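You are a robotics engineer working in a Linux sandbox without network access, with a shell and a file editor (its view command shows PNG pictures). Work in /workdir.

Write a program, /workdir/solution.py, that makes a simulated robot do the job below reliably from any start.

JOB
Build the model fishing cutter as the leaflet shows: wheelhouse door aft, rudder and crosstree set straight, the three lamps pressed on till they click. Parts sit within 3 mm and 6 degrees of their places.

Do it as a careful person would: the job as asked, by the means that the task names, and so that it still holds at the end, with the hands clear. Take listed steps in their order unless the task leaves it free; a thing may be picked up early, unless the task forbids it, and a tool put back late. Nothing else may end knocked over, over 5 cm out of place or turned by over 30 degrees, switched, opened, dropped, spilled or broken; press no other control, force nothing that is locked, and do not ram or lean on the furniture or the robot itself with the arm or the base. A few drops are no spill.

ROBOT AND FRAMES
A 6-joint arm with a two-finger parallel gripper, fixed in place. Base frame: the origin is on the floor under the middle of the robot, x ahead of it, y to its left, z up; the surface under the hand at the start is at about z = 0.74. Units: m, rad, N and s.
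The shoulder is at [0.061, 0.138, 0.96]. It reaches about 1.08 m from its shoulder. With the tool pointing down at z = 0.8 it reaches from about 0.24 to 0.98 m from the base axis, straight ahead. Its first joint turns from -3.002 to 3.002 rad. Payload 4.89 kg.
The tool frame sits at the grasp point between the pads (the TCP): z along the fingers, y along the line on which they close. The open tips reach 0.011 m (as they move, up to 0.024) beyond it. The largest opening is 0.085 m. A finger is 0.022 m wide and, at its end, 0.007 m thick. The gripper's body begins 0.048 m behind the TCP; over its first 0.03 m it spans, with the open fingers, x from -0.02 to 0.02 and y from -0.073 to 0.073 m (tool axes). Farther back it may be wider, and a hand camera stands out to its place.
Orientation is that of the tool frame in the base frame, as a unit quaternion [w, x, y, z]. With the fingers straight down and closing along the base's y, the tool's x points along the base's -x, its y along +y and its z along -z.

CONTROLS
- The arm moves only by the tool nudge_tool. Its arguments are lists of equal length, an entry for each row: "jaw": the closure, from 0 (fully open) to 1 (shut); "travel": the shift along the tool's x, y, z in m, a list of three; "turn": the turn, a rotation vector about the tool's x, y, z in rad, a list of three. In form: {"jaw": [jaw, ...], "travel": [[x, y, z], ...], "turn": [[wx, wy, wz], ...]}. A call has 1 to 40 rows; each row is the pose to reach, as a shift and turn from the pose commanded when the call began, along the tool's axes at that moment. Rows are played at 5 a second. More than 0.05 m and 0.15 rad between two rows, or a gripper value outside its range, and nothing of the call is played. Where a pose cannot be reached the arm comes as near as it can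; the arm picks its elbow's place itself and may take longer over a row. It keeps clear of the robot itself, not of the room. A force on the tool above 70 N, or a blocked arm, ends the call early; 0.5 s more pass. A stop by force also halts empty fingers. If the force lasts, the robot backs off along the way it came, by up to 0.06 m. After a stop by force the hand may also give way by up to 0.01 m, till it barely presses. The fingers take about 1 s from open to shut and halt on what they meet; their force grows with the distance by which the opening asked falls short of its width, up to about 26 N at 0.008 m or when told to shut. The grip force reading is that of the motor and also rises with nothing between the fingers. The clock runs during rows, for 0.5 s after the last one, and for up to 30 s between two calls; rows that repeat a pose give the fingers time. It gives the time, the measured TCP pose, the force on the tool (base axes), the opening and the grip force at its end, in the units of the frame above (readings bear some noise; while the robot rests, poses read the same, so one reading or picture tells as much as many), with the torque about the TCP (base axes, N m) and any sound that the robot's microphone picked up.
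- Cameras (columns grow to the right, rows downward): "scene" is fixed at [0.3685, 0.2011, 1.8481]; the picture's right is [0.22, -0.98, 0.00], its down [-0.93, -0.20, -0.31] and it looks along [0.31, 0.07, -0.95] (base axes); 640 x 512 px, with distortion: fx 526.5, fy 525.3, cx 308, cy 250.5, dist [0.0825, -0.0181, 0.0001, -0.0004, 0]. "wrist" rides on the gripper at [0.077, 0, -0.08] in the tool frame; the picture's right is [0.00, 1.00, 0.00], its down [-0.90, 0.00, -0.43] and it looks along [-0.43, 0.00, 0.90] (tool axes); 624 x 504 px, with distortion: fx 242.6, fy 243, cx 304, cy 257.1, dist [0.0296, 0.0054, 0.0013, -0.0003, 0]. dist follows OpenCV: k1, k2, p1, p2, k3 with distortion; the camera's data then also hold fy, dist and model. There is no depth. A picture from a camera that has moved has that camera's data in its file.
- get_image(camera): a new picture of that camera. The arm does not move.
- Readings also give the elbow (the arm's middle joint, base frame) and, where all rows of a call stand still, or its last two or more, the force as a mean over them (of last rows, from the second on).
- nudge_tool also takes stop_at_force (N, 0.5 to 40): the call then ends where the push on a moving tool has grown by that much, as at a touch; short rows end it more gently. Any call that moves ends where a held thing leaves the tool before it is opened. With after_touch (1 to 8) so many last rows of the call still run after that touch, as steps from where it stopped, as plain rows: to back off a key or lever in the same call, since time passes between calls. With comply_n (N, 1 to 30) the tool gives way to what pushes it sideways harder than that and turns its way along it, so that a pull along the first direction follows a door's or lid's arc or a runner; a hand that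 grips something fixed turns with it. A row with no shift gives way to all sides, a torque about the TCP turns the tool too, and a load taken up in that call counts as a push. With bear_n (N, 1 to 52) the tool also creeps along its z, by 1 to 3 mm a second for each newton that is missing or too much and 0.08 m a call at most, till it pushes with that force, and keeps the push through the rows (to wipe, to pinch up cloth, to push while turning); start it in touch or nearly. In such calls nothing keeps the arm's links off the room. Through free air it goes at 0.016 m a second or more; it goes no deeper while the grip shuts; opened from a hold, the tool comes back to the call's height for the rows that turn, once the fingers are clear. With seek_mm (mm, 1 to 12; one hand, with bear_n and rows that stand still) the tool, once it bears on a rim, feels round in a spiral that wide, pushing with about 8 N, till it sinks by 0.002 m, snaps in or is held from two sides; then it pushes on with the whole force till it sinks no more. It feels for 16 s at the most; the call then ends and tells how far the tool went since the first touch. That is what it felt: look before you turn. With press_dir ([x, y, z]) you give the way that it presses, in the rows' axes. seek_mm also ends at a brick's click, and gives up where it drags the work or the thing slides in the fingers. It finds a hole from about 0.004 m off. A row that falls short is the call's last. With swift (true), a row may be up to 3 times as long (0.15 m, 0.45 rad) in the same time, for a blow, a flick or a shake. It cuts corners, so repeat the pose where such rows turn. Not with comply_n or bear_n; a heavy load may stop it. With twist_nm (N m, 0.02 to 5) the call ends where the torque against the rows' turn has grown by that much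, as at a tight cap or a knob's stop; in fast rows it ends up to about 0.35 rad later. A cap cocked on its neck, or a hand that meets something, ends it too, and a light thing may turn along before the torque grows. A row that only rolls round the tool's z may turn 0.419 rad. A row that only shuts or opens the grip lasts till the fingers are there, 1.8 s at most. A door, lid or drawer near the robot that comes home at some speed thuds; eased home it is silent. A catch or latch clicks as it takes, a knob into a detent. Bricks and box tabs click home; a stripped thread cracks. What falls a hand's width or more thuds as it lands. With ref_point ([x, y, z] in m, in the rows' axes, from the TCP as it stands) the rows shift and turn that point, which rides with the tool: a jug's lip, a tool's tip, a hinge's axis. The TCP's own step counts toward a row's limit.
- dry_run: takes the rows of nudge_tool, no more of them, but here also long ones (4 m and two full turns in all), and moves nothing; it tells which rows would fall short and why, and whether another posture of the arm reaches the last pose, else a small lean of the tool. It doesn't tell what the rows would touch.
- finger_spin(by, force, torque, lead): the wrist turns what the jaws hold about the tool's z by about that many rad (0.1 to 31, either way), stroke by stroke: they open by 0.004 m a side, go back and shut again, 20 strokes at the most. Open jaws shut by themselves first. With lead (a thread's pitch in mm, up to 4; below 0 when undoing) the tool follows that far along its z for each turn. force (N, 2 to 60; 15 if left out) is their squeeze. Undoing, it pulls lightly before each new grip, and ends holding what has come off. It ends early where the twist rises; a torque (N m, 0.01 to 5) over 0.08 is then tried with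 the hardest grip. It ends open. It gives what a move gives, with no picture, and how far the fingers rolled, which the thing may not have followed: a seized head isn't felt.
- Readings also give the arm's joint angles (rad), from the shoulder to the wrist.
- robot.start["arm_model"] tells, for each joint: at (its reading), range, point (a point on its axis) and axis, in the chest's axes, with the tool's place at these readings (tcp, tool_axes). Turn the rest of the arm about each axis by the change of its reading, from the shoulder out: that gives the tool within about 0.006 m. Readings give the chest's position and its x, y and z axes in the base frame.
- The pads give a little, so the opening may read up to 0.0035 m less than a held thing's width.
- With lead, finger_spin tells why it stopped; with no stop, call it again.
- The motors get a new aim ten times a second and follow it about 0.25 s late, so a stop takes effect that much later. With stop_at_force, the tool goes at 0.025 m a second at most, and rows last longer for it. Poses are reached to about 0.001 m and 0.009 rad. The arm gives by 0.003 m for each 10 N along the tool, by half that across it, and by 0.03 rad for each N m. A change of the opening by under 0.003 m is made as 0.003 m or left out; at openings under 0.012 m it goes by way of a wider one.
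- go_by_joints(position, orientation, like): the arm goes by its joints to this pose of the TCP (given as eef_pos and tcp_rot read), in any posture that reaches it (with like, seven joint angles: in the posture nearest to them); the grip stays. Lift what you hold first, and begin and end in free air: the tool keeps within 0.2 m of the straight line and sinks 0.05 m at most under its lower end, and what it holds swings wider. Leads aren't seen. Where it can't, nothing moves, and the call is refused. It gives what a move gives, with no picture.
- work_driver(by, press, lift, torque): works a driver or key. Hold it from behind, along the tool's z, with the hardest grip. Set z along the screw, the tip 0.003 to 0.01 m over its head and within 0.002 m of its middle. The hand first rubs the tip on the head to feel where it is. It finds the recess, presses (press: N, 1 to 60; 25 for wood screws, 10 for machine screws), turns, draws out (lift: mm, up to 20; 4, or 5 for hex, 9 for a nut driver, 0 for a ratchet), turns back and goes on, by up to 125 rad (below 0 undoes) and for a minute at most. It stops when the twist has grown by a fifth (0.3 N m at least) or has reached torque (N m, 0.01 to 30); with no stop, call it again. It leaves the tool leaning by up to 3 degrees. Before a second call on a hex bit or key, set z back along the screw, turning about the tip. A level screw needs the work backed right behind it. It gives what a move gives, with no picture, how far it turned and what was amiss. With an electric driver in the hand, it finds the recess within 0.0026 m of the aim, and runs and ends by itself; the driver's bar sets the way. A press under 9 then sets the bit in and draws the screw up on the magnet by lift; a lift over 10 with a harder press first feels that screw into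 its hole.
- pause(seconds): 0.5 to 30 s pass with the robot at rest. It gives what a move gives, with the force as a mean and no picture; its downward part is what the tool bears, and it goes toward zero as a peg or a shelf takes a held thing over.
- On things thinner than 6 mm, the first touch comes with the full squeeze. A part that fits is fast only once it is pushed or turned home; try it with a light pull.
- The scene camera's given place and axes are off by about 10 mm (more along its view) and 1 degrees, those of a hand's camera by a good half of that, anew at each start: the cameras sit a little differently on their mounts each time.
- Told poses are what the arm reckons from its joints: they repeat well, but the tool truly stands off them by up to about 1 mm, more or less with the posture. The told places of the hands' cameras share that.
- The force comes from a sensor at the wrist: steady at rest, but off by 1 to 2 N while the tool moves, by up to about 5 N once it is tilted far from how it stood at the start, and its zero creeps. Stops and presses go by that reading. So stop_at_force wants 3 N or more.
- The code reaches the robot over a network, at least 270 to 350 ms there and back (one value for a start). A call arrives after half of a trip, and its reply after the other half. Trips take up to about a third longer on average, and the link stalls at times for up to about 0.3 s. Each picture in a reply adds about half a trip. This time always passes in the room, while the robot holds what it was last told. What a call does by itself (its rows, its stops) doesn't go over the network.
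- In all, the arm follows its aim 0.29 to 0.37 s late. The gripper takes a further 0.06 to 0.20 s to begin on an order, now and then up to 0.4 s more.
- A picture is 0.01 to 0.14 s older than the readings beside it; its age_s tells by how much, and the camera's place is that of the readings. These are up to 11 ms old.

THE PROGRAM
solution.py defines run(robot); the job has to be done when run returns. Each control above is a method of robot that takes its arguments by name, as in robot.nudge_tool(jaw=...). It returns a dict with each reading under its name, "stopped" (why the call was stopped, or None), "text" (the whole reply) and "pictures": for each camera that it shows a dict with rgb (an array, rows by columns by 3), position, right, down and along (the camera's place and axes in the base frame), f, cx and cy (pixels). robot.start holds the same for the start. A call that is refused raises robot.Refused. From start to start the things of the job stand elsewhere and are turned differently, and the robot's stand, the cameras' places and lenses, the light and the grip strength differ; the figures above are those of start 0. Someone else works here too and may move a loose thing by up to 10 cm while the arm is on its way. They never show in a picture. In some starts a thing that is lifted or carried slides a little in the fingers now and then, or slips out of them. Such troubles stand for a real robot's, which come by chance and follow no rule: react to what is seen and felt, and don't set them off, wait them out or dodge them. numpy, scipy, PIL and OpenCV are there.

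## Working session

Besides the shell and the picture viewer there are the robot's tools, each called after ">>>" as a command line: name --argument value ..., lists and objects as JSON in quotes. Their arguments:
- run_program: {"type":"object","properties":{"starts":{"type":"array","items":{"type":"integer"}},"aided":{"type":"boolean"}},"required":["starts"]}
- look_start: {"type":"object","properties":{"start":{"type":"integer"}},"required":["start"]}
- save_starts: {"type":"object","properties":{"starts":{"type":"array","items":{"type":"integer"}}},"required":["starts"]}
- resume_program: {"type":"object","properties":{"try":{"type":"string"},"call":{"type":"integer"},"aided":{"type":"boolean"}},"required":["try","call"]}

Start 0 reads:
time: 0.0
eef_pos: [0.4834, 0.1315, 1.0927]
tcp_rot: [0.0, 0.0, 1.0, 0.0]
ft_force: [0.0, 0.0, 0.0]
torque: [0.0, 0.0, 0.0]
width: 0.0852
gripper_force: 0.1
joint angles: [-0.005, -0.157, 0.0, 1.843, 1.684, 1.571, -0.005]
elbow: [-0.0071, 0.0069, 1.3801]
chest position: [0.0001, 0.0, 0.9599]
chest axes: [[1.0, 0.0, 0.0], [0.0, 1.0, 0.0], [0.0, 0.0, 1.0]]
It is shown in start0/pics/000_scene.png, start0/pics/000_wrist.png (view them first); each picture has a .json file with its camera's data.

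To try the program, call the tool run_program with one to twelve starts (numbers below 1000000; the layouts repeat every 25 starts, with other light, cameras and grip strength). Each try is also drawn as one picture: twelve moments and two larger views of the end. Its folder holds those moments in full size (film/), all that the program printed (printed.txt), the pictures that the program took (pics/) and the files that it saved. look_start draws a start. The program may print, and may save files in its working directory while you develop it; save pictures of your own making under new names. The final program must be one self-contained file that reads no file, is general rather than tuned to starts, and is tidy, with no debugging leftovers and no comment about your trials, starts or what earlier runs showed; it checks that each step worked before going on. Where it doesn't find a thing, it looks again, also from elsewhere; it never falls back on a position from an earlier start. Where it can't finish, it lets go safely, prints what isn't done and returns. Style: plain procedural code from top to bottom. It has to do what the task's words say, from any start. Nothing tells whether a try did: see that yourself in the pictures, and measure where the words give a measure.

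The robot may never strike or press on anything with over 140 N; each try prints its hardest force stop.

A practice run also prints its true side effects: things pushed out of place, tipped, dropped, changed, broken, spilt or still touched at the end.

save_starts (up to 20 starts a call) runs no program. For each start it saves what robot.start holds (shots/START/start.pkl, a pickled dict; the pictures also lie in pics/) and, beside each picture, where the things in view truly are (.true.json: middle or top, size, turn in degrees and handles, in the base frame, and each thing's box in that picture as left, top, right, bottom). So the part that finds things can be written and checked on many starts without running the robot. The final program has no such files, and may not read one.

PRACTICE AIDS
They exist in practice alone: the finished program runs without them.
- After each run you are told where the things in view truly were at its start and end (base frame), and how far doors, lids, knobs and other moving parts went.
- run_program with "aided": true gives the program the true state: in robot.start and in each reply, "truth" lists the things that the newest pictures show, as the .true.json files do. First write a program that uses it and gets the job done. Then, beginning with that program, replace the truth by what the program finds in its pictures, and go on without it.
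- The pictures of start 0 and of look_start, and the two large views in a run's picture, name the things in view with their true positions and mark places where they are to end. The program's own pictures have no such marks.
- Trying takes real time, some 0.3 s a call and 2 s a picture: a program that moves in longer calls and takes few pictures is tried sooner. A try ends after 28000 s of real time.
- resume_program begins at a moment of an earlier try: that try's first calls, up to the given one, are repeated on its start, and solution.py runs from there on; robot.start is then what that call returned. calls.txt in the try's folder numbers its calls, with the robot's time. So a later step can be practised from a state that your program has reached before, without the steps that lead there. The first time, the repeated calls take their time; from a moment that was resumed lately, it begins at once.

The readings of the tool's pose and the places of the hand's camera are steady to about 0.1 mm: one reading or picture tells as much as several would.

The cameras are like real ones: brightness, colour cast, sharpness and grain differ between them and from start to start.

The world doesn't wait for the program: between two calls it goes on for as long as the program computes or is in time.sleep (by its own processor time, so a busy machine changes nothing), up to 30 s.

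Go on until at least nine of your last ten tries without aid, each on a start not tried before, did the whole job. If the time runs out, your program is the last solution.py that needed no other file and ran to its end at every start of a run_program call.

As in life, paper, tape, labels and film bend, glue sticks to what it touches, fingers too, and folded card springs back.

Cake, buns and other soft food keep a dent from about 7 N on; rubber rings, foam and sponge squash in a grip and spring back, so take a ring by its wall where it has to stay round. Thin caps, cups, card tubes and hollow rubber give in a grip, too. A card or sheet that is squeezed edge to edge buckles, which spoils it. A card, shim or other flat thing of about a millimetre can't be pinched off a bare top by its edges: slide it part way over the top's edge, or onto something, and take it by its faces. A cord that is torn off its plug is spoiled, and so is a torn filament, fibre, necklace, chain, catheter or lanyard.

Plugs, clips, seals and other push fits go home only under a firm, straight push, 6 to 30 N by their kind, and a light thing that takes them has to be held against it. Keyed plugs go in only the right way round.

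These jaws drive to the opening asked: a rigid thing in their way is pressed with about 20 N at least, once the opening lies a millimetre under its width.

```bash
cd /workdir; ls -laR . | head -50; cat start0/pics/*.json; nproc; free -g; python3 -c "import cv2, scipy, numpy; print(cv2.__version__, scipy.__version__, numpy.__version__)"
```

```text
.:
total 16
drwxr-xr-x  4 agent agent 4096 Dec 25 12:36 .
drwxr-xr-x 22 root  root  4096 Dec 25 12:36 ..
drwxr-xr-x  2 agent agent 4096 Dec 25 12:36 pics
drwxr-xr-x  3 agent agent 4096 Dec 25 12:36 start0

./pics:
total 8
drwxr-xr-x 2 agent agent 4096 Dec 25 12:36 .
drwxr-xr-x 4 agent agent 4096 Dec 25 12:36 ..

./start0:
total 12
drwxr-xr-x 3 agent agent 4096 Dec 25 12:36 .
drwxr-xr-x 4 agent agent 4096 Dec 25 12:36 ..
drwxr-xr-x 2 agent agent 4096 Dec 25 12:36 pics

./start0/pics:
total 1008
drwxr-xr-x 2 agent agent   4096 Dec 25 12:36 .
drwxr-xr-x 3 agent agent   4096 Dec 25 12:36 ..
-rw-r--r-- 1 agent agent    277 Jan  1  1970 000_scene.json
-rw-r--r-- 1 agent agent 525385 Jan  1  1970 000_scene.png
-rw-r--r-- 1 agent agent    273 Jan  1  1970 000_wrist.json
-rw-r--r-- 1 agent agent 483709 Jan  1  1970 000_wrist.png
{"position": [0.3685, 0.2011, 1.8481], "right": [0.2153, -0.9765, 0.0], "down": [-0.9276, -0.2045, -0.3127], "along": [0.3054, 0.0673, -0.9498], "f": 526.5, "cx": 308.0, "cy": 250.5, "fy": 525.3, "dist": [0.0825, -0.0181, 0.0001, -0.0004, 0], "model": "radial", "age_s": 0.032}{"position": [0.4065, 0.1324, 1.1729], "right": [0.0001, 1.0, 0.0006], "down": [0.9029, -0.0004, 0.4299], "along": [0.4299, 0.0004, -0.9029], "f": 242.6, "cx": 304.0, "cy": 257.1, "fy": 243.0, "dist": [0.0296, 0.0054, 0.0013, -0.0003, 0], "model": "radial", "age_s": 0.024}2
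               total        used        free      shared  buff/cache   available
Mem:               3           0           3           0           0           3
Swap:              0           0           0
4.12.0 1.16.1 2.3.5
```

View /workdir/start0/pics/000_scene.png

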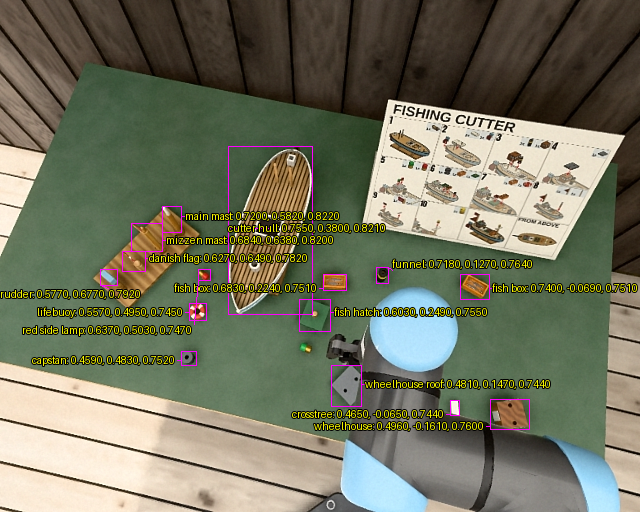

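View /workdir/start0/pics/000_wrist.png

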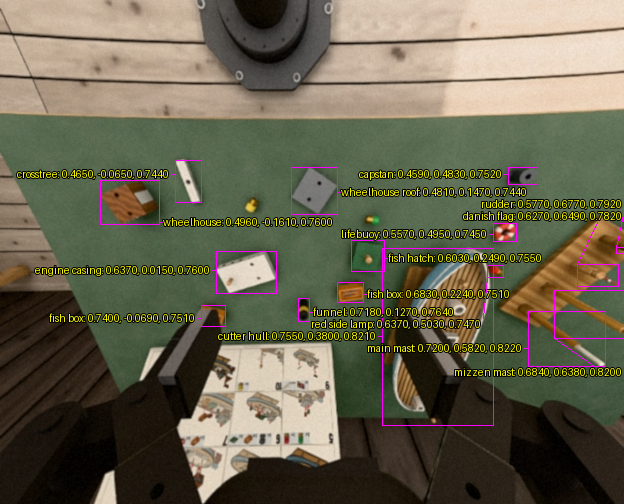

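>>> save_starts --starts '[0,1,2,3,4,5,6,7,8,9,10,11]'

```text
shots/0: start.pkl, pics/000_scene.true.json, pics/000_wrist.true.json
shots/1: start.pkl, pics/000_scene.true.json, pics/000_wrist.true.json
shots/2: start.pkl, pics/000_scene.true.json, pics/000_wrist.true.json
shots/3: start.pkl, pics/000_scene.true.json, pics/000_wrist.true.json
shots/4: start.pkl, pics/000_scene.true.json, pics/000_wrist.true.json
shots/5: start.pkl, pics/000_scene.true.json, pics/000_wrist.true.json
shots/6: start.pkl, pics/000_scene.true.json, pics/000_wrist.true.json
shots/7: start.pkl, pics/000_scene.true.json, pics/000_wrist.true.json
shots/8: start.pkl, pics/000_scene.true.json, pics/000_wrist.true.json
shots/9: start.pkl, pics/000_scene.true.json, pics/000_wrist.true.json
shots/10: start.pkl, pics/000_scene.true.json, pics/000_wrist.true.json
shots/11: start.pkl, pics/000_scene.true.json, pics/000_wrist.true.json
```

>>> look_start --start 1

```text
time: 0.0
eef_pos: [0.4093, -0.4797, 1.0308]
tcp_rot: [0.0, -0.001, 1.0, 0.0]
ft_force: [0.0, 0.0, 0.0]
torque: [0.0, 0.0, 0.0]
width: 0.0851
gripper_force: 0.1
joint angles: [-1.169, 0.236, 0.0, 1.595, 1.829, 1.571, -1.171]
elbow: [0.1051, -0.089, 1.3732]
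chest position: [0.0001, 0.0001, 0.96]
chest axes: [[1.0, 0.0004, 0.0], [-0.0004, 1.0, 0.0], [0.0, 0.0, 1.0]]
pictures: runs/002_start1/pics/000_scene.png, runs/002_start1/pics/000_wrist.png
```

```bash
cd /workdir; cat shots/0/pics/000_scene.true.json; echo; cat shots/0/pics/000_wrist.true.json; ls -R shots/0 runs; python3 -c "
import pickle
d=pickle.load(open('shots/0/start.pkl','rb'))
for k,v in d.items():
    if k!='pictures': print(k,v)
for k,v in d['pictures'].items(): print(k,{a:(b if a!='rgb' else b.shape) for a,b in v.items()})
"
```

```text
{"time_s": 0.0, "things": [{"name": "cutter hull", "centre": [0.755, 0.38, 0.821], "size": [0.399, 0.126, 0.162], "yaw": 176.0, "tilt": 0, "foot_top_z": [0.74, 0.902], "box": [228, 146, 312, 314]}, {"name": "engine casing", "centre": [0.637, 0.015, 0.76], "size": [0.1, 0.056, 0.04], "yaw": -71.0, "tilt": 0, "foot_top_z": [0.74, 0.78]}, {"name": "wheelhouse", "centre": [0.496, -0.161, 0.76], "size": [0.048, 0.05, 0.04], "yaw": -70.0, "tilt": 0, "foot_top_z": [0.74, 0.78], "box": [490, 399, 529, 429]}, {"name": "wheelhouse roof", "centre": [0.481, 0.147, 0.744], "size": [0.056, 0.058, 0.009], "yaw": -123.0, "tilt": 0, "foot_top_z": [0.74, 0.749], "box": [331, 365, 361, 406]}, {"name": "funnel", "centre": [0.718, 0.127, 0.764], "size": [0.02, 0.02, 0.048], "yaw": 99.0, "tilt": 0, "foot_top_z": [0.74, 0.788], "box": [376, 267, 388, 283]}, {"name": "fish hatch", "centre": [0.603, 0.249, 0.755], "size": [0.05, 0.056, 0.031], "yaw": -98.0, "tilt": 0, "foot_top_z": [0.74, 0.771], "box": [299, 299, 330, 331]}, {"name": "lifebuoy", "centre": [0.557, 0.495, 0.745], "size": [0.033, 0.031, 0.01], "yaw": 173.0, "tilt": 0, "foot_top_z": [0.74, 0.75], "box": [189, 303, 206, 320]}, {"name": "fish box", "centre": [0.683, 0.224, 0.751], "size":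 [0.028, 0.048, 0.023], "yaw": 9.0, "tilt": 0, "foot_top_z": [0.74, 0.763], "box": [323, 274, 346, 290]}, {"name": "fish box", "centre": [0.74, -0.069, 0.751], "size": [0.028, 0.048, 0.023], "yaw": -19.0, "tilt": 0, "foot_top_z": [0.74, 0.763], "box": [460, 274, 489, 299]}, {"name": "capstan", "centre": [0.459, 0.483, 0.752], "size": [0.024, 0.024, 0.025], "yaw": -68.0, "tilt": 0, "foot_top_z": [0.74, 0.765], "box": [181, 351, 196, 365]}, {"name": "main mast", "centre": [0.72, 0.582, 0.822], "size": [0.012, 0.012, 0.14], "yaw": -117.0, "tilt": 0, "foot_top_z": [0.752, 0.892], "box": [162, 206, 181, 232]}, {"name": "crosstree", "centre": [0.465, -0.065, 0.744], "size": [0.014, 0.068, 0.009], "yaw": -79.0, "tilt": 0, "foot_top_z": [0.74, 0.749], "box": [450, 400, 459, 415]}, {"name": "mizzen mast", "centre": [0.684, 0.638, 0.82], "size": [0.076, 0.012, 0.138], "yaw": -117.0, "tilt": 2, "foot_top_z": [0.75, 0.89], "box": [131, 223, 162, 251]}, {"name": "danish flag", "centre": [0.627, 0.649, 0.782], "size": [0.05, 0.014, 0.031], "yaw": -117.0, "tilt": 3, "foot_top_z": [0.765, 0.799], "box": [122, 251, 145, 271]}, {"name": "rudder", "centre": [0.577, 0.677, 0.792], "size": [0.051, 0.012, 0.074], "yaw": -117.0, "tilt": 3, "foot_top_z": [0.754, 0.831], "box": [100, 269, 117, 285]}, {"name": "red side lamp", "centre": [0.637, 0.503, 0.747], "size": [0.015, 0.015, 0.024], "yaw": -118.0, "tilt": 90, "foot_top_z": [0.74, 0.755], "box": [198, 269, 210, 280]}]}
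{"time_s": 0.0, "things": [{"name": "cutter hull", "centre": [0.755, 0.38, 0.821], "size": [0.399, 0.126, 0.162], "yaw": 176.0, "tilt": 0, "foot_top_z": [0.74, 0.902], "box": [382, 248, 493, 425]}, {"name": "engine casing", "centre": [0.637, 0.015, 0.76], "size": [0.1, 0.056, 0.04], "yaw": -71.0, "tilt": 0, "foot_top_z": [0.74, 0.78], "box": [216, 251, 276, 293]}, {"name": "wheelhouse", "centre": [0.496, -0.161, 0.76], "size": [0.048, 0.05, 0.04], "yaw": -70.0, "tilt": 0, "foot_top_z": [0.74, 0.78], "box": [100, 180, 159, 224]}, {"name": "wheelhouse roof", "centre": [0.481, 0.147, 0.744], "size": [0.056, 0.058, 0.009], "yaw": -123.0, "tilt": 0, "foot_top_z": [0.74, 0.749], "box": [291, 167, 337, 214]}, {"name": "funnel", "centre": [0.718, 0.127, 0.764], "size": [0.02, 0.02, 0.048], "yaw": 99.0, "tilt": 0, "foot_top_z": [0.74, 0.788], "box": [298, 298, 309, 321]}, {"name": "fish hatch", "centre": [0.603, 0.249, 0.755], "size": [0.05, 0.056, 0.031], "yaw": -98.0, "tilt": 0, "foot_top_z": [0.74, 0.771], "box": [351, 240, 384, 271]}, {"name": "lifebuoy", "centre": [0.557, 0.495, 0.745], "size": [0.033, 0.031, 0.01], "yaw": 173.0, "tilt": 0, "foot_top_z": [0.74, 0.75], "box": [493, 223, 516, 241]}, {"name": "fish box", "centre": [0.683, 0.224, 0.751], "size": [0.028, 0.048, 0.023], "yaw": 9.0, "tilt": 0, "foot_top_z": [0.74, 0.763], "box": [337, 282, 363, 302]}, {"name": "fish box", "centre": [0.74, -0.069, 0.751], "size": [0.028, 0.048, 0.023], "yaw": -19.0, "tilt": 0, "foot_top_z": [0.74, 0.763], "box": [201, 305, 225, 326]}, {"name": "capstan", "centre": [0.459, 0.483, 0.752], "size": [0.024, 0.024, 0.025], "yaw": -68.0, "tilt": 0, "foot_top_z": [0.74, 0.765], "box": [508, 167, 537, 184]}, {"name": "main mast", "centre": [0.72, 0.582, 0.822], "size": [0.012, 0.012, 0.14],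 "yaw": -117.0, "tilt": 0, "foot_top_z": [0.752, 0.892], "box": [528, 311, 605, 366]}, {"name": "crosstree", "centre": [0.465, -0.065, 0.744], "size": [0.014, 0.068, 0.009], "yaw": -79.0, "tilt": 0, "foot_top_z": [0.74, 0.749], "box": [175, 160, 201, 202]}, {"name": "mizzen mast", "centre": [0.684, 0.638, 0.82], "size": [0.076, 0.012, 0.138], "yaw": -117.0, "tilt": 2, "foot_top_z": [0.75, 0.89], "box": [554, 290, 634, 338]}, {"name": "danish flag", "centre": [0.627, 0.649, 0.782], "size": [0.05, 0.014, 0.031], "yaw": -117.0, "tilt": 3, "foot_top_z": [0.765, 0.799], "box": [577, 264, 618, 286]}, {"name": "rudder", "centre": [0.577, 0.677, 0.792], "size": [0.051, 0.012, 0.074], "yaw": -117.0, "tilt": 3, "foot_top_z": [0.754, 0.831], "box": [616, 247, 632, 253]}, {"name": "red side lamp", "centre": [0.637, 0.503, 0.747], "size": [0.015, 0.015, 0.024], "yaw": -118.0, "tilt": 90, "foot_top_z": [0.74, 0.755], "box": [487, 265, 503, 277]}]}runs:
002_start1

runs/002_start1:
pics

runs/002_start1/pics:
000_scene.json
000_scene.png
000_wrist.json
000_wrist.png

shots/0:
pics
start.pkl

shots/0/pics:
000_scene.json
000_scene.png
000_scene.true.json
000_wrist.json
000_wrist.png
000_wrist.true.json
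stopped None
text time: 0.0
eef_pos: [0.4834, 0.1315, 1.0927]
tcp_rot: [0.0, 0.0, 1.0, 0.0]
ft_force: [0.0, 0.0, 0.0]
torque: [0.0, 0.0, 0.0]
width: 0.0852
gripper_force: 0.1
joint angles: [-0.005, -0.157, 0.0, 1.843, 1.684, 1.571, -0.005]
elbow: [-0.0071, 0.0069, 1.3801]
chest position: [0.0001, 0.0, 0.9599]
chest axes: [[1.0, 0.0, 0.0], [0.0, 1.0, 0.0], [0.0, 0.0, 1.0]]
time 0.0
eef_pos [0.4834, 0.1315, 1.0927]
tcp_rot [0.0, 0.0, 1.0, 0.0]
ft_force [0.0, 0.0, 0.0]
torque [0.0, 0.0, 0.0]
width 0.0852
gripper_force 0.1
joint angles [-0.005, -0.157, 0.0, 1.843, 1.684, 1.571, -0.005]
elbow [-0.0071, 0.0069, 1.3801]
chest position [0.0001, 0.0, 0.9599]
chest axes [[1.0, 0.0, 0.0], [0.0, 1.0, 0.0], [0.0, 0.0, 1.0]]
arm_model {'at': [-0.00593, -0.15725, 0.0, 1.84237, 1.68442, 1.57132, -0.00541], 'range': [[-2.96706, 2.96706], [-1.65806, 1.95477], [0.0, 0.0], [0.03491, 2.86234], [-1.15192, 4.76475], [-2.96706, 2.96706], [-3.05433, 3.05433]], 'point': [[0.06, 0.0, 0.0], [0.0608, 0.138, 0.0], [0.0608, 0.138, 0.0], [-0.0065, 0.0074, 0.4198], [0.3829, 0.0051, 0.375], [0.3836, 0.1321, 0.375], [0.4836, 0.1315, 0.275]], 'axis': [[0.0, 0.0, 1.0], [0.0059, 1.0, 0.0], [0.0, 0.0, 0.0], [0.0059, 1.0, 0.0], [-0.0059, -1.0, 0.0], [-1.0, 0.0059, 0.0007], [-0.0007, -0.0005, -1.0]], 'slides': [False, False, False, False, False, False, False], 'tcp': [0.4835, 0.1314, 0.1329], 'tool_axes': [[-1.0, 0.0004, 0.0007], [0.0004, 1.0, -0.0005], [-0.0007, -0.0005, -1.0]]}
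scene {'position': array([0.3685, 0.2011, 1.8481]), 'right': array([ 0.2153, -0.9765,  0.    ]), 'down': array([-0.9276, -0.2045, -0.3127]), 'along': array([ 0.3054,  0.0673, -0.9498]), 'f': 526.5, 'cx': 308.0, 'cy': 250.5, 'fy': 525.3, 'dist': array([ 0.0825, -0.0181,  0.0001, -0.0004,  0.    ]), 'model': 'radial', 'age_s': 0.032, 'rgb': (512, 640, 3)}
wrist {'position': array([0.4065, 0.1324, 1.1729]), 'right': array([1.e-04, 1.e+00, 6.e-04]), 'down': array([ 9.029e-01, -4.000e-04,  4.299e-01]), 'along': array([ 4.299e-01,  4.000e-04, -9.029e-01]), 'f': 242.6, 'cx': 304.0, 'cy': 257.1, 'fy': 243.0, 'dist': array([ 0.0296,  0.0054,  0.0013, -0.0003,  0.    ]), 'model': 'radial', 'age_s': 0.024, 'rgb': (504, 624, 3)}
```

View /workdir/runs/002_start1/pics/000_scene.png

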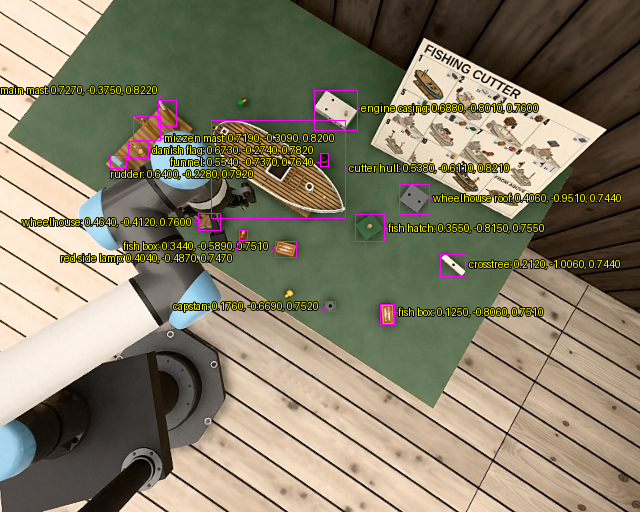

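```bash
cd /workdir; mkdir -p v; python3 -c "
import pickle,cv2,numpy as np
ims=[]
for s in range(12):
    d=pickle.load(open(f'shots/{s}/start.pkl','rb'))
    ims.append(d['pictures']['scene']['rgb'][:,:,::-1])
    p=d['pictures']['scene'];w=d['pictures']['wrist']
    print(s,d['eef_pos'],d['tcp_rot'],p['position'],p['f'],p['rgb'].shape,w['f'],w['rgb'].shape,w['cx'],w['cy'],w['dist'])
for k in range(2):
    cv2.imwrite(f'v/m{k}.png',np.vstack([np.hstack([cv2.resize(i,(640,512)) for i in ims[k*6+r*3:k*6+r*3+3]]) for r in range(2)]))
cv2.imwrite('v/leaf.png',cv2.resize(ims[0][90:270,350:630],None,fx=5,fy=5,interpolation=cv2.INTER_CUBIC))
"
```

```text
0 [0.4834, 0.1315, 1.0927] [0.0, 0.0, 1.0, 0.0] [0.3685 0.2011 1.8481] 526.5 (512, 640, 3) 242.6 (504, 624, 3) 304.0 257.1 [ 0.0296  0.0054  0.0013 -0.0003  0.    ]
1 [0.4093, -0.4797, 1.0308] [0.0, -0.001, 1.0, 0.0] [ 0.1797 -0.5942  1.8924] 439.2 (512, 640, 3) 242.6 (504, 624, 3) 304.0 257.1 [ 0.0296  0.0054  0.0013 -0.0003  0.    ]
2 [0.0211, -0.5947, 1.029] [0.0, 0.0, 1.0, 0.001] [0.6683 0.1152 1.4944] 573.4 (512, 640, 3) 242.6 (504, 624, 3) 304.0 257.1 [ 0.0296  0.0054  0.0013 -0.0003  0.    ]
3 [0.4755, -0.1334, 1.0361] [0.001, -0.001, 1.0, -0.002] [ 0.086  -0.5791  1.8849] 481.5 (512, 640, 3) 242.6 (504, 624, 3) 304.0 257.1 [ 0.0296  0.0054  0.0013 -0.0003  0.    ]
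4 [0.4628, -0.4129, 1.1154] [0.0, 0.0, 1.0, -0.001] [ 0.3393 -0.381   1.9279] 544.4 (512, 640, 3) 242.6 (504, 624, 3) 304.0 257.1 [ 0.0296  0.0054  0.0013 -0.0003  0.    ]
5 [0.3982, -0.3279, 1.029] [0.0, 0.0, 1.0, 0.0] [-0.6935 -0.8126  1.6414] 680.3 (512, 640, 3) 242.6 (504, 624, 3) 304.0 257.1 [ 0.0296  0.0054  0.0013 -0.0003  0.    ]
6 [-0.0061, -0.6327, 1.0242] [0.0, -0.001, 1.0, 0.0] [ 0.1051 -0.5998  1.8254] 509.7 (512, 640, 3) 242.6 (504, 624, 3) 304.0 257.1 [ 0.0296  0.0054  0.0013 -0.0003  0.    ]
7 [0.3276, -0.4481, 1.1148] [0.0, 0.0, 1.0, 0.0] [ 0.1362 -0.5255  1.8907] 532.4 (512, 640, 3) 242.6 (504, 624, 3) 304.0 257.1 [ 0.0296  0.0054  0.0013 -0.0003  0.    ]
8 [0.3925, -0.5085, 1.0768] [0.0, 0.0, 1.0, 0.0] [-0.6365 -0.6026  1.8332] 688.0 (512, 640, 3) 242.6 (504, 624, 3) 304.0 257.1 [ 0.0296  0.0054  0.0013 -0.0003  0.    ]
9 [0.5035, -0.1035, 1.0391] [0.0, 0.0, 1.0, 0.0] [ 0.045  -0.6261  1.875 ] 485.3 (512, 640, 3) 242.6 (504, 624, 3) 304.0 257.1 [ 0.0296  0.0054  0.0013 -0.0003  0.    ]
10 [0.4924, -0.4169, 1.065] [0.0, -0.001, 1.0, 0.0] [ 0.1084 -0.5937  1.8947] 442.8 (512, 640, 3) 242.6 (504, 624, 3) 304.0 257.1 [ 0.0296  0.0054  0.0013 -0.0003  0.    ]
11 [0.4881, 0.2192, 1.1132] [0.0, -0.001, 1.0, 0.0] [ 0.3743 -0.362   1.9347] 432.3 (512, 640, 3) 242.6 (504, 624, 3) 304.0 257.1 [ 0.0296  0.0054  0.0013 -0.0003  0.    ]
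```

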